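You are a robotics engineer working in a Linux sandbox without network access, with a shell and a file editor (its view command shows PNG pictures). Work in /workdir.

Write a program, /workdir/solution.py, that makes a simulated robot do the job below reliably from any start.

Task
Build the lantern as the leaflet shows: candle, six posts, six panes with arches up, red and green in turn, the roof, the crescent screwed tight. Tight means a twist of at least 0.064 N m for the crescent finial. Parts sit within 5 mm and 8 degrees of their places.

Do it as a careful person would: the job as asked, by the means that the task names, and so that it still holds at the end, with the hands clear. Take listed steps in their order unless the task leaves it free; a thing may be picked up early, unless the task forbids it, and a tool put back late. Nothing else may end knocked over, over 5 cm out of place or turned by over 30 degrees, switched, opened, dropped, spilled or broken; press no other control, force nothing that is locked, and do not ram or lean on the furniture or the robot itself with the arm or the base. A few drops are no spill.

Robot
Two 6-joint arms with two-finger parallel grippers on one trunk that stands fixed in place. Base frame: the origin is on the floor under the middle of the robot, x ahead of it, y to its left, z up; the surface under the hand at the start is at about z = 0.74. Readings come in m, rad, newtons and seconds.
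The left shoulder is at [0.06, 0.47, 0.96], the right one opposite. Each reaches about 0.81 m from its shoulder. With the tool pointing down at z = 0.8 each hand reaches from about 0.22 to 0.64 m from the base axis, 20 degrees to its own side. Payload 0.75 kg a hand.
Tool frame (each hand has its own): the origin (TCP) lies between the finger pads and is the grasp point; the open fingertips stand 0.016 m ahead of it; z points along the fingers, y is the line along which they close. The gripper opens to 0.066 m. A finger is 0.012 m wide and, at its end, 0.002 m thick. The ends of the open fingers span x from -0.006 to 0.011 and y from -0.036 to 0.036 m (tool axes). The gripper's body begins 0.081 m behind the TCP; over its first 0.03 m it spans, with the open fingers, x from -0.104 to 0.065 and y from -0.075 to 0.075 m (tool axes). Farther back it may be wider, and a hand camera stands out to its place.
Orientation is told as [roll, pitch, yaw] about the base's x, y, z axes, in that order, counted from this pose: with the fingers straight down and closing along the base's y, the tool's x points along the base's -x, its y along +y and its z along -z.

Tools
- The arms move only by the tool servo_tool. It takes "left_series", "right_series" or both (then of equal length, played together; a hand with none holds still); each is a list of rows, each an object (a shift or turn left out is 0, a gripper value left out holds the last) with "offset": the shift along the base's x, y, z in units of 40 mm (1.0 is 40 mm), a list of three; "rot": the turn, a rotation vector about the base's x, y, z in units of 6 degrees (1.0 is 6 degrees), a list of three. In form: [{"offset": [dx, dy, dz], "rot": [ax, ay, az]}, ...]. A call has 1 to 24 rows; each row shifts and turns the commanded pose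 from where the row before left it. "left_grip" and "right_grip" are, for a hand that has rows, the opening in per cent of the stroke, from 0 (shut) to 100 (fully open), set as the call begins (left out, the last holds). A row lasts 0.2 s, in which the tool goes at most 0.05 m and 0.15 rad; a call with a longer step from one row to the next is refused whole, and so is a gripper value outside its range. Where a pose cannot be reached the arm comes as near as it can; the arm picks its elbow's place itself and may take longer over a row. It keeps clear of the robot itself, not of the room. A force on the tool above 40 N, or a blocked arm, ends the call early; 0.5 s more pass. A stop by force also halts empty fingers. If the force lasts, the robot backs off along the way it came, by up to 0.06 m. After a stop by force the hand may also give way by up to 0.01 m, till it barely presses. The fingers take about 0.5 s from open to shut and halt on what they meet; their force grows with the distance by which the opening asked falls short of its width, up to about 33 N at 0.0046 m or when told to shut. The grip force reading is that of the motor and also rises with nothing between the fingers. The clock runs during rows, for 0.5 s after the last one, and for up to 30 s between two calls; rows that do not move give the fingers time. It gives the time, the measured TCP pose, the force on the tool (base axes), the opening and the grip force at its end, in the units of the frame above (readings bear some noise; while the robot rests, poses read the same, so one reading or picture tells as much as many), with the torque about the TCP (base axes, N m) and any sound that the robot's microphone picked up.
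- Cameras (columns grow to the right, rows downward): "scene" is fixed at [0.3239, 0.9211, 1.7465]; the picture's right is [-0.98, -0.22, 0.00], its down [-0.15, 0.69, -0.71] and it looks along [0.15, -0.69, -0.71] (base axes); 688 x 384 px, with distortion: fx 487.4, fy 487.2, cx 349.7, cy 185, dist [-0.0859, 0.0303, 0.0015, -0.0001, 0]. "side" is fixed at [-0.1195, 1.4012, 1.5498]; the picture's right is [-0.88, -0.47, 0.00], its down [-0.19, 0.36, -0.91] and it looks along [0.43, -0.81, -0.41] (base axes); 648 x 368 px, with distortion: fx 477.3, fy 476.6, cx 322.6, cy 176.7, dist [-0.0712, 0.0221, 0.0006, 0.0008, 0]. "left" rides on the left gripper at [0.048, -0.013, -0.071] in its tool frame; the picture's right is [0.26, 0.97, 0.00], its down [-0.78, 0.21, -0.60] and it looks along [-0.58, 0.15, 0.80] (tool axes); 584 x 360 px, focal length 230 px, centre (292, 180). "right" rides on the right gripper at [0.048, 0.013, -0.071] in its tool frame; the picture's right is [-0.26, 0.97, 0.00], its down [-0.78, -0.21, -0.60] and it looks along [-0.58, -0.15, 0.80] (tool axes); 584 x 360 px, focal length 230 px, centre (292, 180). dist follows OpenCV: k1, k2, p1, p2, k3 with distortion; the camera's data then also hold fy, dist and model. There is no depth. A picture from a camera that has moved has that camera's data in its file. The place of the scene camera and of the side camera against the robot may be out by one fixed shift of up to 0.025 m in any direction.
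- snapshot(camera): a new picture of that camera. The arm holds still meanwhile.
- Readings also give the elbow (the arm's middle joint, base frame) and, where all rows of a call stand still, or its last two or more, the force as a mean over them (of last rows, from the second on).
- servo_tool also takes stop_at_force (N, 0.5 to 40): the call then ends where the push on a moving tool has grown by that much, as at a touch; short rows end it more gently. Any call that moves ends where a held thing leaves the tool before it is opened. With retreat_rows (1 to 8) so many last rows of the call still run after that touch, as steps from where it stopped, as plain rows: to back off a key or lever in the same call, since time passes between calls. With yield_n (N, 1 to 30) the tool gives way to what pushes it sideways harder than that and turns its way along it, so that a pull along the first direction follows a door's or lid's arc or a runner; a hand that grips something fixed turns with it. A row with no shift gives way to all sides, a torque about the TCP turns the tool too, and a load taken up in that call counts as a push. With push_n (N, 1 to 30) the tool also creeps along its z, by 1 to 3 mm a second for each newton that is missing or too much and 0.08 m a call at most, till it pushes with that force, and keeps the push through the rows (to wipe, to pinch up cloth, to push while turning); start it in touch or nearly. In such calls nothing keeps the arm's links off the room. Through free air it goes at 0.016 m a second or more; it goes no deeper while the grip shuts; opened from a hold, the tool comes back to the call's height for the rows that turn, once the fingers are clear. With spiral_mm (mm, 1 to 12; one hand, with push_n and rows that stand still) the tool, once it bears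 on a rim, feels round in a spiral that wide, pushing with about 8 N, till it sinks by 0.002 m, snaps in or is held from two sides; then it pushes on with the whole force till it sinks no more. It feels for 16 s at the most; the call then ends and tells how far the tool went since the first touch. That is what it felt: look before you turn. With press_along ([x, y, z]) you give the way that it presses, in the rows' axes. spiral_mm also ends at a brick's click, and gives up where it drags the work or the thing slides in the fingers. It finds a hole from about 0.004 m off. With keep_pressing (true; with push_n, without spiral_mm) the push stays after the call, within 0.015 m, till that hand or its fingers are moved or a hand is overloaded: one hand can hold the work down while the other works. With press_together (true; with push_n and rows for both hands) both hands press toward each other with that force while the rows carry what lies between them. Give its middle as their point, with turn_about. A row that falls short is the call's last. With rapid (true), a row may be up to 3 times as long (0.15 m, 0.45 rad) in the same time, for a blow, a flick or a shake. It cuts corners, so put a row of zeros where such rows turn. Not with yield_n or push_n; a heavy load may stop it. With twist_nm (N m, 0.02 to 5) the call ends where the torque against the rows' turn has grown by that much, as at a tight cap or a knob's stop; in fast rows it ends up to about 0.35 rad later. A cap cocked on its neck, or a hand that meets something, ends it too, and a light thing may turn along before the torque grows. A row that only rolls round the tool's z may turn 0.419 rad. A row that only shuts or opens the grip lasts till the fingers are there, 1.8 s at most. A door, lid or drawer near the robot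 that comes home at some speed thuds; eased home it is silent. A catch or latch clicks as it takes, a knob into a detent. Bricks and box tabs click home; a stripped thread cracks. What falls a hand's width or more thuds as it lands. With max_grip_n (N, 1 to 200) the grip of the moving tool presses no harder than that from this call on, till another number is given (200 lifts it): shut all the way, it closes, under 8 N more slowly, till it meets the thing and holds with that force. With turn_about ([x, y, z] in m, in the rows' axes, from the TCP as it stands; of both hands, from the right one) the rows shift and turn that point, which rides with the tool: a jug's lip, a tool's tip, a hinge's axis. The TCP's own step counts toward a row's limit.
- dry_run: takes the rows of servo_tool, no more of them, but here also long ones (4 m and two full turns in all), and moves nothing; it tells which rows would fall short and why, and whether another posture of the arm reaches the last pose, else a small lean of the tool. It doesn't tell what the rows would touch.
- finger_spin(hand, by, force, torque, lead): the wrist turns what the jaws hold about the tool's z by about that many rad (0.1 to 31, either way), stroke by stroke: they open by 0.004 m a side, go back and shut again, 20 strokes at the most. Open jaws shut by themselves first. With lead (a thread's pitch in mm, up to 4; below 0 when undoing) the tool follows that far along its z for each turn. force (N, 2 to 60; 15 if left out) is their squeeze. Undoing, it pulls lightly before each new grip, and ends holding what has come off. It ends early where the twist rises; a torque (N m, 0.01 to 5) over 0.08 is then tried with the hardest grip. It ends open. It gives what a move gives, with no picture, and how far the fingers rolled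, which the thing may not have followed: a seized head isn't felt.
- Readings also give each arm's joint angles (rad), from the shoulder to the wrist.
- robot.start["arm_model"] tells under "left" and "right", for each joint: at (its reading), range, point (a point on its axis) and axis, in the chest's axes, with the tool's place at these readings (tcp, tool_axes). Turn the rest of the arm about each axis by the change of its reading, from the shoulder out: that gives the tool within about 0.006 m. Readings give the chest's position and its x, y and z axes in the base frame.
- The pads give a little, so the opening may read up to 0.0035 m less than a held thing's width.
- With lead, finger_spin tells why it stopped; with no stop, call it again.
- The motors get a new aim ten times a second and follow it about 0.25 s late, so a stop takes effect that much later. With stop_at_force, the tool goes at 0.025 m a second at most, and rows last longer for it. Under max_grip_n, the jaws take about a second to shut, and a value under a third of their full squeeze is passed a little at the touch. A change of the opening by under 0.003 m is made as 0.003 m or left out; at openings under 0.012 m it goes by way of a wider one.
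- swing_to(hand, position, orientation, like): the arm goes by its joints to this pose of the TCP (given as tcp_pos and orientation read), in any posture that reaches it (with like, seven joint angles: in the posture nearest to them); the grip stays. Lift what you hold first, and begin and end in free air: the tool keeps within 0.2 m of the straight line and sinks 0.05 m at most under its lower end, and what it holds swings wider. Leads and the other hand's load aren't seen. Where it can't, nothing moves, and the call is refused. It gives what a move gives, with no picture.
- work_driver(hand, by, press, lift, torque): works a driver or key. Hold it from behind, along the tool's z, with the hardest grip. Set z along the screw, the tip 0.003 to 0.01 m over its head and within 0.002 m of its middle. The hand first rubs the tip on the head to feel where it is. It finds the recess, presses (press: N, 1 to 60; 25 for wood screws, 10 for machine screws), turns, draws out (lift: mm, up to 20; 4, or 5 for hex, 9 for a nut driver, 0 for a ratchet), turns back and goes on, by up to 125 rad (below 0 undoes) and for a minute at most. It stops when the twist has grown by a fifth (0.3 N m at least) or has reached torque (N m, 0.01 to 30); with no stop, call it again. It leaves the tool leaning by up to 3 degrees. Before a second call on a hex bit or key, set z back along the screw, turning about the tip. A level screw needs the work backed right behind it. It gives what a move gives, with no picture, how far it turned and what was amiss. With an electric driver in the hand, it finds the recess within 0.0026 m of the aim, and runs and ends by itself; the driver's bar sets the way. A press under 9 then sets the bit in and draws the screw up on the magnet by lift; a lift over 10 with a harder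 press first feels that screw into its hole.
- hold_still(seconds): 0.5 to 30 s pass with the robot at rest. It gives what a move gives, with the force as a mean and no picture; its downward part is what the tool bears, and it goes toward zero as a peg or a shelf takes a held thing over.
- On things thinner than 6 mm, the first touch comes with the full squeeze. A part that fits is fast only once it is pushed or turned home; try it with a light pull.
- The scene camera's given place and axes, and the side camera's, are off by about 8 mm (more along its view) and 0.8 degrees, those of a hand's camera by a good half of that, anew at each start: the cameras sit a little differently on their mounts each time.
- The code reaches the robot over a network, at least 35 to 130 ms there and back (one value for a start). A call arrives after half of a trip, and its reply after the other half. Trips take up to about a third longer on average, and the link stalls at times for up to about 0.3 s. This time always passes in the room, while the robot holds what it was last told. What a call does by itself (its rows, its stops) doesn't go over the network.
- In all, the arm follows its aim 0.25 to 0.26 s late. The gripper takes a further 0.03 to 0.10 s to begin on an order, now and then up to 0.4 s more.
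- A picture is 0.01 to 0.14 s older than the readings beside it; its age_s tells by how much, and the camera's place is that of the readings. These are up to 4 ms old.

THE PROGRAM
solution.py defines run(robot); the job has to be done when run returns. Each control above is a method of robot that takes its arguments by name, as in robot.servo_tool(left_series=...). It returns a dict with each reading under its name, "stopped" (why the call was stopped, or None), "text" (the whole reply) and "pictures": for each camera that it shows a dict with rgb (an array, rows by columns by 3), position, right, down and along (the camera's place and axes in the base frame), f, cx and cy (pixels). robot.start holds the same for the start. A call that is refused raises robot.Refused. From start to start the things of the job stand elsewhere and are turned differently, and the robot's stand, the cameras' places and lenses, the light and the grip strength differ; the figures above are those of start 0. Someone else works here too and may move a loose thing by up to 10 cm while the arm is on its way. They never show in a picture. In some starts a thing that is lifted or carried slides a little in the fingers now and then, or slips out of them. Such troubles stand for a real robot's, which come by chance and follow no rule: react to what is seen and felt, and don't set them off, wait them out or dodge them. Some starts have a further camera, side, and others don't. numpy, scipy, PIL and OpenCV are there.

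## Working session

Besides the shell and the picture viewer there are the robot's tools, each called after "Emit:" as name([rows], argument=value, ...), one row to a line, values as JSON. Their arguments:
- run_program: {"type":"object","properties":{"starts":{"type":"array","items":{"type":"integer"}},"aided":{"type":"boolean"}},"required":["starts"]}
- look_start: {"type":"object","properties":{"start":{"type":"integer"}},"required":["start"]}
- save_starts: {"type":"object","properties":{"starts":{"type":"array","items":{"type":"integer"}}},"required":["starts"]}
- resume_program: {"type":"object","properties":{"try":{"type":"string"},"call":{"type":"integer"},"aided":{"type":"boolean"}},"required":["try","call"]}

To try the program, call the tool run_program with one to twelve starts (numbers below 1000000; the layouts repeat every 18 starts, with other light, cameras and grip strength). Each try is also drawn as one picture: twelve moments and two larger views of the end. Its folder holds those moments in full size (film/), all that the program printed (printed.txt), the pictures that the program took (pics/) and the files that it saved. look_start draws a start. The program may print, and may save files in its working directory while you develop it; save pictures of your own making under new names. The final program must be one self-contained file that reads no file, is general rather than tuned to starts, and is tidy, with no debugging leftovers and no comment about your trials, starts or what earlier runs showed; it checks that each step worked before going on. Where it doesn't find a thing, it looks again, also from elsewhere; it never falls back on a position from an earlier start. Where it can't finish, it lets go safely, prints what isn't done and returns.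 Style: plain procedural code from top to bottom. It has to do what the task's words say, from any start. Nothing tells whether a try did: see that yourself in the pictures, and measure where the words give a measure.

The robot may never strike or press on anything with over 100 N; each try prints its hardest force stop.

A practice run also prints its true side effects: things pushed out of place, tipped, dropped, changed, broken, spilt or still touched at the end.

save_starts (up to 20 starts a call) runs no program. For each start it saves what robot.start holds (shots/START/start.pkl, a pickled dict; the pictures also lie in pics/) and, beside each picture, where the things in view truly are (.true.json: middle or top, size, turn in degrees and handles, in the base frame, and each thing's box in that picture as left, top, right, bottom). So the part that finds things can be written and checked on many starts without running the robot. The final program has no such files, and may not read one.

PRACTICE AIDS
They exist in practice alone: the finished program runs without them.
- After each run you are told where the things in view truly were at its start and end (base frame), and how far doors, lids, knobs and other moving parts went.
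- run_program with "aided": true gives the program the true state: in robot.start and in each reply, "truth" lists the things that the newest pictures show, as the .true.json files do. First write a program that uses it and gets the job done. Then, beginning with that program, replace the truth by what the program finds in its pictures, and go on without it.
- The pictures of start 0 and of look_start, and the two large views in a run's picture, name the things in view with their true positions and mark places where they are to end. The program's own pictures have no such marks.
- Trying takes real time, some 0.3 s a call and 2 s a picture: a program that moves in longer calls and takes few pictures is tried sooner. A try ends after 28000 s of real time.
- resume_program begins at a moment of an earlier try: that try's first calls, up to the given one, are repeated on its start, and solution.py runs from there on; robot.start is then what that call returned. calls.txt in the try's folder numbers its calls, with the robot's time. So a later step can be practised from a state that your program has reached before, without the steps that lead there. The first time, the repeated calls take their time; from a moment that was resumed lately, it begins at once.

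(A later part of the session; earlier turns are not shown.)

```bash
cd /workdir; cat src/55_paths* src/60_views* src/62_search*
```

```text
# ---------------------------------------------------------------- room to move

LOWEST_JOINTS = np.array([-2.9, -1.7, 0.5, -2.4, 0.3, -2.9])
HIGHEST_JOINTS = np.array([2.9, 1.15, 2.7, 2.4, 2.1, 2.9])
LONGEST_REACH = 0.592  # from the shoulder to the wrist
ROOMY = 0.03  # a gap larger than this counts as this
PARKED = {hand: np.array([-0.25 * SIDE[hand], -0.45, 1.75, 0, 1.5, 0]) for hand in HANDS}


def strain(joints):
    """How awkward a posture is: a stretched elbow and a straight wrist make the arm's moves scatter."""
    if (joints < LOWEST_JOINTS).any() or (joints > HIGHEST_JOINTS).any():
        return np.inf
    return (8 * max(0, 1.2 - joints[2]) ** 2 + 4 * max(0, 0.7 - joints[4]) ** 2
            + 0.15 * joints[3] ** 2 + 0.02 * joints[5] ** 2)


def depth_gap(shape, frame, points):
    """About how near some points come to a shape's solids; below zero inside them."""
    local = apply(inverse(frame), points)
    local = local[length(local - shape.centre) < shape.radius + ROOMY]
    if not len(local):
        return ROOMY
    planes = shape.planes.transpose(1, 0, 2)
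    return float((planes[..., :3] @ local.T.astype(np.float32) + planes[..., 3:]).max(0).min())


def pack(parts, floor=-np.inf):
    """A room: shapes with their poses, above a floor."""
    return SimpleNamespace(parts=parts, cloud=np.vstack([apply(frame, shape.cloud) for shape, frame in parts]),
                           centres=np.array([apply(frame, shape.centre) for shape, frame in parts]),
                           radii=np.array([shape.radius for shape, _ in parts]), floor=floor)


def surroundings(hand, ignore=()):
    """All that a hand and its load could run into: the things, the mat and the other arm."""
    other = OTHER[hand]
    parts = [(shape_of(name), where(name)) for name in things() if name not in ignore and not rides_on(name, hand)]
    if other not in ignore:
        parts += arm_parts(other, ARMS[other].joints, ARMS[other].opening)
    if BELIEF.mat_outline is not None:
        right, left = sorted(sorted(BELIEF.mat_outline, key=lambda corner: corner[0])[2:], key=lambda corner: corner[1])
        parts.append((SHAPES["leaflet"], where("mat") @ shift(*(left + right) / 2) @ spin(Z, heading(left - right) - np.pi / 2)))
    return pack(parts + [(SHAPES["stand"], np.eye(4))], where("mat")[2, 3])


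def load_of(hand):
    """What a hand holds: shapes with their poses in the tool's frame."""
    return [(shape_of(name), relate(name, hand)[0]) for name in things() if rides_on(name, hand)]


def gap(parts, room):
    """The least gap between some shapes and the room round them."""
    least = ROOMY
    for shape, frame in parts:
        vertices = apply(frame, shape.vertices)
        least = min(least, vertices[:, 2].min() - room.floor)
        near = np.flatnonzero(length(room.centres - apply(frame, shape.centre)) < room.radii + shape.radius + ROOMY)
        if len(near):
            least = min(least, depth_gap(shape, frame, room.cloud), *(depth_gap(*room.parts[index], vertices) for index in near))
    return least


def hand_parts(tool, opening):
    return [(fingers_shape(round(opening, 4)), tool), (SHAPES["palm"], tool)]


def arm_gap(hand, joints, opening, room, load=()):
    parts = arm_parts(hand, joints, opening)
    return gap(parts[:3] + [(shape, parts[0][1] @ local) for shape, local in load], room)


def ways_out(hand, joints):
    """Postures by which an arm may get away from one: above it, behind it, toward the shoulder and to the sides."""
    tool = tool_at(hand, joints)
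    inward = unit((SHOULDER[hand] - tool[:3, 3]) * (1, 1, 0))
    steps = [Z * height for height in (0.03, 0.06, 0.1, 0.14, 0.19, 0.25)] + [-tool[:3, 2] * back for back in (0.05, 0.1, 0.16)]
    steps += [way * far + Z * height for way in (inward, np.cross(Z, inward), np.cross(inward, Z))
              for far, height in ((0.06, 0.01), (0.12, 0.06), (0.15, 0.2))]
    for step in steps:
        wrist = tool[:3, 3] + step - WRIST_TO_TCP * tool[:3, 2] - SHOULDER[hand]
        excess = max(0, length(wrist[:2]) - np.sqrt(max(0.04, LONGEST_REACH ** 2 - wrist[2] ** 2)))
        yield np.clip(joints_for(hand, pose(step - unit(wrist * (1, 1, 0)) * excess) @ tool), LOWEST_JOINTS, HIGHEST_JOINTS)


def plan_path(hand, goal, opening):
    """The shortest path by some postures that keeps a margin, or near its ends as much as they do; else None."""
    room, load, start = surroundings(hand), load_of(hand), ARMS[hand].joints
    ends = [(tool_at(hand, joints)[:3, 3], arm_gap(hand, joints, opening, room, load)) for joints in (start, goal)]

    def is_free(joints, margin):
        place = tool_at(hand, joints)[:3, 3]
        return arm_gap(hand, joints, opening, room, load) >= min(margin, *(there - 0.002 + 0.12 * length(place - end) for end, there in ends))

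    @lru_cache(maxsize=None)
    def is_clear(first, second, margin):
        probes = joint_path(hand, stops[first], stops[second], 0.06, 0.06)[::-1]
        return all(is_free(probe, margin) for skip in range(5) for probe in probes[skip::5])

    stops = np.array([start, goal, PARKED[hand], *ways_out(hand, start), *ways_out(hand, goal)])
    places = np.array([tool_at(hand, joints)[:3, 3] for joints in stops])
    for margin in (0.028, 0.018, 0.009):
        costs = 0.04 + length(places - places[:, None]) + 0.1 * np.abs(stops - stops[:, None]).max(-1)
        costs[:, [not is_free(joints, margin) for joints in stops]] = 0
        while (before := dijkstra(costs, indices=0, return_predecessors=True)[1])[1] >= 0:
            legs = [(before[1], 1)]
            while legs[0][0]:
                legs.insert(0, (before[legs[0][0]], legs[0][0]))
            blocked = next((leg for leg in legs if not is_clear(*leg, margin)), None)
            if blocked is None:
                speeds = [0.2 if length(places[first] - places[second]) > 0.12 else 0.12 for first, second in legs]
                return [joints for (first, second), speed in zip(legs, speeds)
                        for joints in joint_path(hand, stops[first], stops[second], speed) + [stops[second]]]
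            costs[blocked] = 0
    return None


def travel(hand, joints, opening=None):
    """Takes an arm to a posture; an idle arm that is in the way is parked first."""
    arm, other = ARMS[hand], OTHER[hand]
    if np.abs(joints - arm.joints).max() < 0.01 and opening is None:
        return
    widest = max(arm.opening, opening or 0)
    can_yield = not held_by(other) and joints is not PARKED[hand]
    if can_yield and arm_gap(hand, joints, widest, pack(arm_parts(other, ARMS[other].joints, FULL_OPENING)), load_of(hand)) < 0.025:
        park(other)
    path = plan_path(hand, joints, widest)
    if path is None and can_yield:
        park(other)
        path = plan_path(hand, joints, widest)
    if path is None:
        raise NoPath(f"no free path for the {hand} arm")
    follow(hand, path, opening=opening)


def park(hand):
    travel(hand, PARKED[hand])


# ---------------------------------------------------------------- choosing where to look from


def tool_axes(azimuth, lean, roll=0.0):
    """Fingers leaning from straight down toward an azimuth; unrolled, the camera is on their near side."""
    return turn(Z * azimuth) @ turn(-Y * lean) @ FINGERS_DOWN @ turn(Z * roll)


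def viewpoint(hand, point, distance, axes, pixel=(0, -70)):
    """The tool's pose, of these axes, that puts a point at a pixel counted from the picture's centre."""
    mount = FRAMES[hand + " camera"].local
    ray = axes @ mount[:3, :3] @ unit(np.r_[pixel, LINK.lenses[hand].focal])
    return pose(point - distance * ray - axes @ mount[:3, 3], axes)


def view_error(hand, tool, name, around):
    """About how far off a thing would be fitted, were the open hand at this pose."""
    shape, camera = shape_of(name), inverse(tool @ FRAMES[hand + " camera"].local)
    blockers = [(part, camera @ frame, margin) for part, frame, margin in [(fingers_shape(FULL_OPENING), tool, 0.002)] + around]
    slopes = visible_edges(LINK.lenses[hand], shape, camera @ where(name), blockers).slopes
    if len(slopes) < 25:
        return 0.01
    cov = np.linalg.inv(slopes.T @ slopes * min(1, 100 / len(slopes)) + np.diag(spread(0.002, 0.03) ** -2.0))
    arms = np.concatenate([np.broadcast_to(np.eye(3), (len(shape.vertices), 3, 3)),
                           np.cross(np.eye(3), shape.vertices[:, None]).transpose(0, 2, 1)], 2)
    return np.sqrt(np.einsum("nij,jk,nik", arms, cov, arms) / len(arms))


def best_view(hand, names, avoid=()):
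    """The posture from which a free hand sees these things best, unlike those to avoid; None if there is none."""
    random, room, arm = BELIEF.random, surroundings(hand), ARMS[hand]
    point = apply(where(names[0]), shape_of(names[0]).centre)
    around = [scenery(hand, name) for name in names]
    options = []
    for index in range(400):
        axes = tool_axes(heading(point - SHOULDER[hand]) + random.normal(0, 0.7), random.uniform(-0.2, 1.0), random.normal(0, 0.9))
        tool = viewpoint(hand, point, random.uniform(0.13, 0.3), axes, random.uniform((-90, -110), (90, -20)))
        tool = tool if index else where(hand)
        joints = joints_for(hand, tool)
        if (strain(joints) > 2 or any(np.abs(joints - old).max() < 0.5 for old in avoid)
                or arm_gap(hand, joints, FULL_OPENING, room) < 0.025):
            continue
        errors = [view_error(hand, tool, name, blockers) for name, blockers in zip(names, around)]
        if errors[0] < 0.01:
            effort = 0.06 * np.abs(joints - arm.joints).max() + 0.1 * bool(index)
            options.append((np.log(errors[0] + 0.5 * sum(errors[1:])) + effort, index, joints))
        if len(options) == 40:
            break
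    return min(options)[2] if options else None


def inspect(hand, *names, tries=2):
    """Looks at things with a free hand, from elsewhere till the first one shows; returns those that were seen."""
    used, seen = [], set()
    while tries and names[0] not in seen and len(used) < 5:
        used.append(best_view(hand, names, used))
        if used[-1] is None:
            break
        with suppress(NoPath):
            travel(hand, used[-1], FULL_OPENING if ARMS[hand].opening < 0.06 else None)
            seen.update(look(hand, *names[::-1]))
            tries -= 1
    return seen


def nearer_hand(name):
    """The free hand whose shoulder is nearer to a thing."""
    return min((hand for hand in HANDS if not held_by(hand)), key=lambda hand: length(where(name)[:3, 3] - SHOULDER[hand]))


# ---------------------------------------------------------------- searching the mat
# Pictures are laid on a map of the table, in the mat's frame. Where none of them shows the
# blue mat, something stands on it; footprints are matched there and checked by a fit.

CELL = 0.003
CELLS = np.stack(np.meshgrid(np.arange(-0.3, 0.35, CELL), np.arange(-0.6, 0.65, CELL), [0.0], indexing="ij"), -1)[:, :, 0]
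# Where a hand looks: x and y to its own side, distance, lean and roll.
OVERVIEWS = [(0.48, 0.05, 0.40, 0.3, 0), (0.50, 0.05, 0.38, 0.45, 1.3), (0.44, 0.1, 0.38, 0.4, 2.6),
             (0.44, 0.27, 0.42, 0.1, 0), (0.48, 0.12, 0.38, 0.45, -1.3), (0.56, 0.25, 0.40, 0.35, 0)]
MORE_OVERVIEWS = [(0.32, 0.02, 0.38, 0.1, 0.5), (0.58, 0.05, 0.38, 0.55, 0.6), (0.36, 0.2, 0.38, 0.3, 2.6),
                  (0.58, 0.2, 0.36, 0.6, 2.2), (0.5, 0.42, 0.4, 0.2, 0.8), (0.32, 0.38, 0.4, 0.0, -1.5)]
FLAT = spin(X, np.pi / 2)
UPRIGHT = np.eye(4)
# How a thing can rest on the mat, and how often it then looks the same in a full turn.
ATTITUDES = {"base": [(UPRIGHT, 6)], "roof": [(UPRIGHT, 6)], "post rack": [(UPRIGHT, 2)], "pane rack": [(UPRIGHT, 2)],
             "candle": [(UPRIGHT, 12), (FLAT, 1)], "crescent": [(UPRIGHT, 2), (spin(X, 1.868), 1)],
             "post": [(FLAT, 2)], "red pane": [(FLAT, 1)], "green pane": [(FLAT, 1)]}
SURE_FIT = 0.6


def overview(hand, x, y, distance, lean, roll):
    point = np.array([x, y * SIDE[hand], where("mat")[2, 3]])
    return joints_for(hand, viewpoint(hand, point, distance, tool_axes(heading(point - SHOULDER[hand]), lean, roll * SIDE[hand])))


def lay_out(shot):
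    """Notes where a shot was taken from, and which cells it shows as mat (1) and as something else (-1)."""
    mount = FRAMES[shot.camera].local
    shot.mat = inverse(tool_at(shot.hand, shot.joints) @ mount) @ where("mat")
    shot.fingers = [(fingers_shape(FULL_OPENING), inverse(mount), 0.002)]
    points = apply(shot.mat, CELLS)
    pixels = np.clip(project(shot, points), -1, 9999).astype(np.float32)
    red, _, blue = np.moveaxis(cv2.remap(cv2.GaussianBlur(shot.image, (0, 0), 0.8), pixels, None, cv2.INTER_LINEAR), 2, 0)
    blueness, shown = (blue - red) / (blue + red + 0.3), in_picture(shot, points, 2)
    of_mat = np.percentile(blueness[shown], 95)
    shown[shown] = unhidden(points[shown], shot.fingers)
    shot.cells = np.where(blueness > max(0.02, 0.4 * of_mat), 1, -1 * (red > 0.3)) * shown
    return shot


def cell_of(points):
    """Map coordinates as OpenCV draws them: column, then row."""
    return np.round((points - CELLS[0, 0])[..., 1::-1] / CELL).astype(np.int32)


def footprint(points, size):
    return cv2.fillConvexPoly(np.zeros(size, np.uint8), cv2.convexHull(points), 1)


def floor_map(shots):
    """1 where something unknown stands on the mat, -1 on the bare mat, and 0 where nothing is to be found."""
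    cells = np.array([shot.cells for shot in shots])
    bare = cv2.morphologyEx(((cells == 1).sum(0) > 0.25 * (cells == -1).sum(0)).astype(np.uint8), cv2.MORPH_OPEN, np.ones((3, 3)))
    _, labels, sizes, _ = cv2.connectedComponentsWithStats(bare)
    bare = (labels > 0) & (sizes[labels, 4] > 0.1 * sizes[1:, 4].max(initial=0))
    if not bare.any():
        return np.zeros(bare.shape, np.float32), None
    outline = cv2.boxPoints(cv2.minAreaRect(np.argwhere(bare)[:, ::-1].astype(np.float32)))
    floor = np.where(bare, -1, (cells == -1).any(0)) * footprint(outline.astype(np.int32), bare.shape)
    for name in things():
        if FRAMES[name].parent == "mat":
            floor[footprint(cell_of(apply(FRAMES[name].local, shape_of(name).vertices)), bare.shape) > 0] = -0.3
    return floor.astype(np.float32), CELLS[0, 0, :2] + CELL * outline[:, ::-1]


def resting(shape, axes, place=(0, 0, 0)):
    """The pose of a shape that rests on the mat with these axes, its middle over a place."""
    middle = axes[:3, :3] @ shape.centre
    return pose((place[0] - middle[0], place[1] - middle[1], -(shape.vertices @ axes[2, :3]).min()), axes[:3, :3])


def candidates(shape, attitude, symmetry, floor):
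    """The poses on the mat at which a shape's footprint suits the map best: a few turns at each of a few places."""
    found, reach, period = [], int(shape.radius / CELL) + 6, 2 * np.pi / symmetry
    for yaw in np.linspace(0, period, 1 + int(period * max(shape.radius / 0.012, 3)), endpoint=False):
        rest = resting(shape, spin(Z, yaw) @ attitude)
        inside = np.zeros((2 * reach + 1,) * 2, np.uint8)
        for _, vertices in shape.solids:
            inside |= footprint(np.round(apply(rest, vertices)[:, 1::-1] / CELL).astype(np.int32) + reach, inside.shape)
        rim = cv2.dilate(inside, np.ones((11, 11))) - cv2.dilate(inside, np.ones((3, 3)))
        scores = cv2.filter2D(floor, -1, inside / inside.sum() - 0.7 * rim / rim.sum(), borderType=cv2.BORDER_CONSTANT)
        peaks = (scores == cv2.dilate(scores, np.ones((9, 9)))) & (scores > 0.3)
        found += [(score, place, rest) for score, place in zip(scores[peaks], CELLS[peaks])]
    chosen, turns = [], 10 if symmetry == 1 else 3
    for _, place, rest in sorted(found, key=lambda option: -option[0]):
        if len(chosen) < 4 * turns and sum(length(place - old) < 0.03 for old, _ in chosen) < turns:
            chosen.append((place, rest))
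    return [pose(place) @ rest for place, rest in chosen]


def try_place(kind, place, shots, sigmas):
    """Fits a thing near a pose on the mat, in the shots that show it best: the merit, and the best shot and fit."""
    shape, views = SHAPES[kind], []
    root = adjoint(inverse(place) @ pose(apply(place, shape.centre))) * sigmas
    for shot in shots:
        blockers = shot.fingers + [(shape_of(name), shot.mat @ relate(name, "mat")[0], 0.001) for name in things() if rides_on(name, "mat")]
        points = apply(shot.mat @ place, shape.cloud[::1 + len(shape.cloud) // 60])
        share = unhidden(points[in_picture(shot, points)], blockers).sum() / len(points)
        if share > 0.6 and length(points.mean(0)) < 0.35 + 4 * shape.radius:
            views.append((share ** 2 / length(points.mean(0)), shot, blockers))
    fits = [(shot, fit_shape(shot, shape, shot.mat @ place, root @ root.T, blockers))
            for _, shot, blockers in sorted(views, key=lambda view: -view[0])[:2]]
    return (np.mean([merit(fit) for _, fit in fits]), *max(fits, key=lambda option: merit(option[1]))) if fits else (0, None, None)


def detect(kind, shots, loose=1):
    """Fits a thing that is not on the map yet: the best merit, and the poses in its shot's camera and on the mat."""
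    shape, floor, best = SHAPES[kind], floor_map(shots)[0], (0, None, None)
    sigmas = spread((0.006, 0.006, 0.002 * loose), (0.007 * loose, 0.007 * loose, 0.005 / shape.radius))
    for attitude, symmetry in ATTITUDES[kind]:
        for place in candidates(shape, attitude, symmetry, floor):
            worth, shot, fit = try_place(kind, place, shots, sigmas)
            if worth > best[0]:
                found, eye = inverse(shot.mat) @ fit.seen, inverse(shot.mat)[:3, 3]
                rest = resting(shape, spin(Z, heading((found @ inverse(attitude))[:3, 0])) @ attitude)
                ray = apply(found, shape.centre) - eye
                best = (worth, fit.seen, resting(shape, rest, eye + ray * (apply(rest, shape.centre)[2] - eye[2]) / ray[2]))
    note("detect", kind, best[0])
    return best


def put_on_mat(name, place, size):
    put(name, "mat", place, spread(0.0002, 0.002 if place[2, 2] > 0.99 else 0.02))
    slacken(name, size)


def redness(name, shots):
    """How much redder than green a pane's faces look."""
    colours = [np.zeros((0, 3))]
    for shot in shots:
        seen = shot.mat @ relate(name, "mat")[0]
        points = apply(seen, np.array([[x, 0, z] for x in (-0.012, 0.012) for z in (0.03, 0.04, 0.05, 0.08, 0.1)]))
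        others = [(shape_of(other), shot.mat @ relate(other, "mat")[0], 0.004) for other in things() if other != name]
        clear = in_picture(shot, points) & unhidden(points, shot.fingers + others)
        if clear.any() and abs(seen[:3, 1] @ unit(points[0])) > 0.3:
            colours.append(sample(shot.image, project(shot, points[clear])[None])[0])
    colours = np.vstack(colours)
    return np.median(colours[:, 0] - colours[:, 1]) if len(colours) else 0.0


def take_overview(hand, view):
    travel(hand, overview(hand, *view), FULL_OPENING)
    return take_shot(hand)


def sight_base(shot):
    """Looks for the base all over a shot whose arm is not yet known to be true; tells whether it is there."""
    frame = FRAMES["base"]
    parent, frame.parent = frame.parent, None
    worth, seen, place = detect("base", [lay_out(shot)], loose=5)
    frame.parent = parent
    if worth < SURE_FIT:
        return False
    if parent is None:
        put_on_mat("base", place, 0.02)
    expected = relate("base", shot.camera)[0]
    seen = max((seen @ same for same in SAME_LOOK["base"]), key=lambda option: np.trace(option[:3, :3].T @ expected[:3, :3]))
    assume("base", shot.camera, seen, spread(0.003, 0.02))
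    return True


def calibrate(hand):
    """Learns an arm's errors from the base and its own fingers, as seen in all overviews; returns those shots."""
    shots, sightings = [], 0
    for index, view in enumerate(OVERVIEWS + MORE_OVERVIEWS):
        if index >= len(OVERVIEWS) and sightings >= 3:
            break
        shots.append(take_overview(hand, view))
        if index % 3 == 0:
            see(shots[-1], hand)
        if sightings or sight_base(shots[-1]):
            sightings += see(shots[-1], "base")
    park(hand)
    if not sightings:
        raise Trouble(f"the {hand} hand's camera does not find the base")
    return shots


def search(name, shots=()):
    """Finds a thing anywhere on the mat: in these shots, or else in new ones from more and more places."""
    kind, last, shots = FRAMES[name].kind, where(name)[:3, 3], list(shots)
    FRAMES[name].parent = None
    hands = sorted((hand for hand in HANDS if not held_by(hand)), key=lambda hand: length(last - SHOULDER[hand]))
    rounds = [(hand, views[first:first + 3]) for views in (OVERVIEWS, MORE_OVERVIEWS) for hand in hands for first in (0, 3)]
    for hand, views in [(None, [])] * bool(shots) + rounds:
        shots += [lay_out(take_overview(hand, view)) for view in views]
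        worth, _, place = detect(kind, shots)
        if worth > (GOOD_FIT if kind.endswith("rack") else SURE_FIT):
            put_on_mat(name, place, 0.003)
            return
    raise Trouble(f"the {kind} is nowhere to be seen")


def survey():
    """Looks over the mat with both hands and finds all things."""
    for name in ("base", "roof", "post rack", "pane rack", "candle", "crescent"):
        add_frame(name, None, np.eye(4), np.zeros(6), name)
    shots = [shot for hand in HANDS for shot in calibrate(hand)]
    shots = [lay_out(shot) for shot in shots]
    BELIEF.mat_outline = floor_map(shots)[1]
    for name in ("roof", "post rack", "pane rack"):
        search(name, shots)
    panes = [f"pane {index}" for index in range(6)]
    for index, pane in enumerate(panes):
        add_frame(f"post {index}", "post rack", POST_PLACES[index], spread((0.0005, 0.0005, 0.0002), (0.025, 0.025, 0.02)), "post")
        add_frame(pane, "pane rack", PANE_PLACES[index], spread((0.0007, 0.0005, 0.0002), (0.03, 0.005, 0.02)), "green pane")
    for pane in sorted(panes, key=lambda pane: redness(pane, shots))[3:]:
        FRAMES[pane].kind = "red pane"
    for name in ("candle", "crescent"):
        search(name, shots)


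def find(name):
    """Takes a close look at a thing that should stand still; if it is not there, searches for it."""
    for size in (0.001, 0.006, None, None):
        loose = name
        while FRAMES[loose].parent not in ("mat", None):
            loose = FRAMES[loose].parent
        if size is None or FRAMES[loose].parent is None:
            search(loose)
        else:
            slacken(name, size)
        seen = inspect(nearer_hand(name), name, *with_support(name)[:-1])
        if name in seen:
            return
        if loose in seen and size != 0.001:
            FRAMES[name].parent = None
    raise Trouble(f"the {FRAMES[name].kind} cannot be seen well")
```

```bash
cd /workdir; cat src/65_grips* src/70_handling*
```

```text
# ---------------------------------------------------------------- choosing grips
# A grip is the tool's pose in the thing's frame, with the width between the fingers.

PAD = shift(-0.003, 0, -0.008)  # from the middle of the finger pads to the TCP
REACH_IN, LIFT = 0.04, 0.03  # the straight approach to a grip, and the lift after it
HANDOVER_COST, RELAY_COST = 1.0, 3.5
YAWS = [spin(Z, angle) for angle in np.arange(12) * np.pi / 6]
END_OVER_END = shift(z=POST_LENGTH) @ spin(X, np.pi)
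SAME_LOOK = {"candle": YAWS, "post": YAWS + [END_OVER_END @ yaw for yaw in YAWS], "roof": YAWS[::2], "base": YAWS[::2],
             "red pane": YAWS[::6], "green pane": YAWS[::6], "crescent": YAWS[::6]}
SCREW_GRIP = SimpleNamespace(tool=shift(z=0.04) @ spin(Y, np.pi), width=0.003, cost=0.0)  # on the moon, as on a wing nut


def fan(frame, width, cost=0.0, leans=np.arange(-15, 16) * np.pi / 16):
    """The grips that close along a frame's y, coming down its z or leaning from that."""
    return [SimpleNamespace(tool=frame @ spin(Y, np.pi + lean) @ PAD, width=width, cost=cost) for lean in leans]


def all_grips():
    pane = [grip for x, z, cost in ((0, 0.018, 0), (0.012, 0.016, 0.1), (-0.012, 0.016, 0.1), (0.012, 0.045, 0.2), (-0.012, 0.045, 0.2))
            for grip in fan(shift(x, 0, PANE_HEIGHT - z), PANE_THICKNESS, cost)]
    some = np.arange(-4, 5) * 0.2
    nut = [SimpleNamespace(tool=grip.tool @ shift(z=-back), width=grip.width, cost=80 * back) for back in (0, 0.004)
           for yaw in np.arange(12) * np.pi / 12 for grip in fan(spin(Z, yaw) @ shift(z=0.007), 2 * NUT_RADIUS)]
    return {"candle": fan(shift(z=0.036), 0.0374) + fan(shift(z=0.022), 0.0374, 0.2),
            "post": (fan(shift(z=POST_LENGTH - 0.016), 2 * POST_RADIUS) + fan(shift(z=POST_LENGTH - 0.045), 2 * POST_RADIUS, 0.3)),
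            "red pane": pane, "green pane": pane,
            "roof": [grip for yaw in YAWS[:2] for grip in fan(yaw @ shift(z=0.0715), 0.0252, leans=some)],
            "crescent": [SCREW_GRIP] + nut,
            "base": fan(slot_pose(0) @ shift(z=0.011), 0.0093, leans=some) + fan(slot_pose(0) @ shift(z=0.011) @ YAWS[6], 0.0093, leans=some)}


GRIPS = all_grips()
# Grips low down on a long part, by which it can be passed on when no single hand-over will do.
RELAYS = {kind: [(0.0, grip) for height in (0.02, 0.055) for grip in fan(shift(z=height), GRIPS[kind][0].width, leans=(1.2, -1.2, 1.9, -1.9))]
          for kind in ("post", "red pane", "green pane")}


def opening_for(width):
    return min(width + (0.016 if width < 0.02 else 0.012), FULL_OPENING)


def tool_cost(hand, tool, lift):
    """How awkward it is to have the tool at a pose, and a little above it and behind it."""
    if tool[2, 2] > -0.25:
        return np.inf
    cost = strain(joints_for(hand, tool)) + 0.5 * np.arccos(min(1, -tool[2, 2])) ** 2
    if cost < np.inf:
        cost += 0.3 * max(strain(joints_for(hand, near)) for near in (shift(z=lift) @ tool, tool @ shift(z=-REACH_IN)))
    return cost


def has_room(hand, tool, width, room, margin=0.0015):
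    """Whether a hand can come straight to a pose and close there."""
    opening = opening_for(width)
    fingers, palm = hand_parts(tool, opening)
    return (gap([fingers, hand_parts(tool, width)[0]], room) > margin and gap([palm], room) > margin + 0.006
            and arm_gap(hand, joints_for(hand, tool @ shift(z=-REACH_IN / 2)), opening, room) > margin + 0.002
            and arm_gap(hand, joints_for(hand, tool @ shift(z=-REACH_IN)), opening, room) > margin + 0.004)


def likenesses(name, places):
    """The places, and the other poses there in which a thing would look the same."""
    return [place @ same for place in places for same in SAME_LOOK[FRAMES[name].kind]]


def usable_grips(hand, name, places, grips, room):
    """Of some grips, those that a hand can have on a thing at one of some places: cost, grip and the tool's pose."""
    kind, found = FRAMES[name].kind, []
    itself = pack([(shape_of(name), np.eye(4))])
    for grip in grips:
        tools = [place @ grip.tool for place in likenesses(name, places)]
        costs = [tool_cost(hand, tool, LIFT) for tool in tools]
        if min(costs) < 4 and (kind == "base" or gap(hand_parts(grip.tool, grip.width + 0.003), itself) > 0.0005):
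            best = next((k for k in np.argsort(costs)[:6] if costs[k] < 4 and has_room(hand, tools[k], grip.width, room)), None)
            if best is not None:
                found.append((costs[best] + grip.cost, grip, tools[best]))
    return sorted(found, key=lambda option: option[0])


def second_grips(name, first, width, options):
    """The grips among the options, in all their likenesses, that a second hand can take beside a first one."""
    kind = FRAMES[name].kind
    giver = pack(hand_parts(first, opening_for(width)))
    for cost, grip, *_ in options:
        for second in (same @ grip.tool for same in SAME_LOOK[kind]):
            if -0.8 < first[:3, 2] @ second[:3, 2] < 0.25:
                fingers, palm = hand_parts(second, opening_for(grip.width))
                if gap([fingers], giver) > 0.005 and gap([palm], giver) > 0.02:
                    yield cost, second, grip.width


def choose_grip(name, endings):
    """The cost, hand, grip and width with which to pick a thing up so that it can reach one of the endings."""
    kind, here, best = FRAMES[name].kind, where(name), (np.inf,)
    for hand in HANDS:
        for cost, grip, tool in usable_grips(hand, name, [here], GRIPS[kind], surroundings(hand, [name, OTHER[hand]])):
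            first, relayed = inverse(here) @ tool, RELAY_COST if kind in RELAYS else np.inf
            rest = min(relayed, next((more for more, other, _ in endings[hand] if other is grip), np.inf))
            if cost / 2 + HANDOVER_COST < min(best[0], cost / 2 + rest):
                onward = next(second_grips(name, first, grip.width, endings[OTHER[hand]][:25]), (np.inf,))
                rest = min(rest, HANDOVER_COST + onward[0])
            if cost / 2 + rest < best[0]:
                best = (cost / 2 + rest, hand, first, grip.width)
    return best


def meeting_place(giver, name, second, width):
    """A pose of the held thing in which the other hand can take its grip; None if there is none."""
    taker, first = OTHER[giver], inverse(FRAMES[name].local)
    random, options = BELIEF.random, []
    for _ in range(2500):
        tool = pose(random.uniform((0.3, -0.08, 0.94), (0.45, 0.08, 1.06)),
                    tool_axes(-SIDE[giver] * random.normal(1.2, 0.5), random.uniform(0, 1.7), random.uniform(-np.pi, np.pi)))
        place = tool @ inverse(first)
        cost = strain(joints_for(giver, tool))
        if cost < 1.5:
            cost += strain(joints_for(taker, place @ second)) + strain(joints_for(taker, place @ second @ shift(z=-0.07))) / 2
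            options.append((cost + 0.3 * (1 + place[:3, 2] @ -Z), place))
    rooms = {hand: surroundings(hand, [name, OTHER[hand]]) for hand in HANDS}
    for cost, place in sorted(options, key=lambda option: option[0])[:20]:
        if (cost < 3 and arm_gap(giver, joints_for(giver, place @ first), FULL_OPENING, rooms[giver], load_of(giver)) > 0.025
                and arm_gap(taker, joints_for(taker, place @ second), opening_for(width), rooms[taker]) > 0.025):
            return place
    return None


# ---------------------------------------------------------------- handling a thing

GRIP_FORCE = {"candle": 20}


def with_support(name):
    """A thing, after the rack or base that it stands in."""
    parent = FRAMES[name].parent
    return [parent, name] if FRAMES[parent].kind else [name]


def pinch(hand, name, grip):
    """From now on the thing rides with the hand, whose pads have drawn it into the plane between them."""
    slip = to_step(relate(name, hand)[0] @ grip) * (1, 0, 1, 0, 1, 0)
    put(name, hand, from_step(slip) @ inverse(grip), spread(0, (0, 0, 0.02)))
    loosen(name, (0.001, 0.0003, 0.001, 0.006, 0.015, 0.006), grip)


def take(hand, name, grip, width):
    """Closes a hand on a thing that lies somewhere or is in the other hand."""
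    kind, giver = FRAMES[name].kind, FRAMES[name].parent
    travel(hand, joints_for(hand, where(name) @ grip @ shift(z=-REACH_IN)), opening_for(width))
    if not look(hand, *with_support(name)) and not (giver in HANDS and look(giver, name)):
        note("not seen before the grip:", name)
    move_straight(hand, where(name) @ grip @ shift(z=-REACH_IN * 0.7))
    line_up(hand, where(name) @ grip @ shift(z=-REACH_IN * 0.7), np.zeros(3), 0.0015, 1)
    move_straight(hand, where(name) @ grip)
    line_up(hand, where(name) @ grip, np.zeros(3), 0.0008, 2)
    note("at grip", name, mm(to_step(inverse(grip) @ relate(hand, name)[0])))
    set_grip(hand, 0, max_grip_n=GRIP_FORCE.get(kind, 200))
    ARMS[hand].grip_width = ARMS[hand].opening
    note("gripped", mm(ARMS[hand].opening), mm(width))
    if not max(0.0007, width - 0.0045) < ARMS[hand].opening < width + 0.0015:
        let_go(hand, width)
        raise Trouble(f"the {hand} hand missed the {kind}")
    pinch(hand, name, grip)


def let_go(hand, width, parent=None):
    """Opens a hand and draws it back along its fingers; what it held is left on the parent."""
    name = held_by(hand)
    set_grip(hand, opening_for(width))
    if name:
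        attach(name, parent)
    move_straight(hand, where(hand) @ shift(z=-REACH_IN), 0.05)


def pick_up(name, endings):
    cost, *choice = choose_grip(name, endings)
    if cost == np.inf:
        raise Trouble(f"no grip on the {FRAMES[name].kind} is within reach")
    hand, grip, width = choice
    note("pick", name, hand, "lean", np.arccos(-(where(name) @ grip)[2, 2]), mm(grip[:3, 3]), joints_for(hand, where(name) @ grip))
    take(hand, name, grip, width)
    move_straight(hand, shift(z=LIFT) @ where(hand), 0.05)
    slacken(name, 0.0007)
    look(hand, name)


def hand_over(name, options):
    """Passes a held thing to the other hand, in one of the grips that this hand can finish with."""
    giver = FRAMES[name].parent
    taker, giver_width = OTHER[giver], ARMS[giver].opening + 0.0013
    for _, second, width in islice(second_grips(name, inverse(FRAMES[name].local), giver_width, options), 6):
        place = meeting_place(giver, name, second, width)
        if place is not None:
            break
    else:
        raise Trouble(f"the hands cannot meet on the {FRAMES[name].kind}")
    note("handover", name, mm(second[:3, 3]), joints_for(giver, place @ inverse(FRAMES[name].local)), joints_for(taker, place @ second))
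    travel(giver, joints_for(giver, place @ inverse(FRAMES[name].local)))
    slacken(name, 0.0007)
    inspect(taker, name)
    take(taker, name, second, width)
    let_go(giver, giver_width)
    slacken(name, 0.001)
    look(taker, name)
    look(giver, name)
    park(giver)


def best_ending(name, places):
    """Of some places and their likenesses, the one that the holding hand brings a thing to most easily; else None."""
    hand, grip = FRAMES[name].parent, inverse(FRAMES[name].local)
    room = surroundings(hand, [OTHER[hand]])
    goals = likenesses(name, places)
    costs = [tool_cost(hand, goal @ grip, LIFT) for goal in goals]
    return next(((costs[k], goals[k]) for k in np.argsort(costs) if costs[k] < 4.5 and has_room(hand, goals[k] @ grip, ARMS[hand].opening, room, -0.0005)),
                (np.inf, None))


def get_hold(names, places):
    """Gets one of some like things into a hand that can bring it to one of some places; returns the thing and the place."""
    name, kind = names[0], FRAMES[names[0]].kind
    endings = {hand: usable_grips(hand, name, places, GRIPS[kind], surroundings(hand, [name, OTHER[hand]])) for hand in HANDS}
    note("endings", name, {hand: [round(float(c), 2) for c, i, _ in options[:3]] for hand, options in endings.items()})
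    if len(names) > 1:
        name = min(names, key=lambda name: choose_grip(name, endings)[0] + length(relate(name, "base")[0][:3, 3]))
    if FRAMES[name].parent not in HANDS:
        find(name)
        pick_up(name, endings)
    for passes in range(4):
        hand = FRAMES[name].parent
        cost, goal = best_ending(name, places)
        onward = next(second_grips(name, inverse(FRAMES[name].local), ARMS[hand].opening + 0.0013, endings[OTHER[hand]]), (np.inf,))
        if cost < min(onward[0] + HANDOVER_COST + passes, RELAY_COST + 1):
            return name, goal
        hand_over(name, endings[OTHER[hand]] if onward[0] < np.inf else RELAYS.get(kind, []))
    raise Trouble(f"the {kind} is held in a way that does not reach its place")
```

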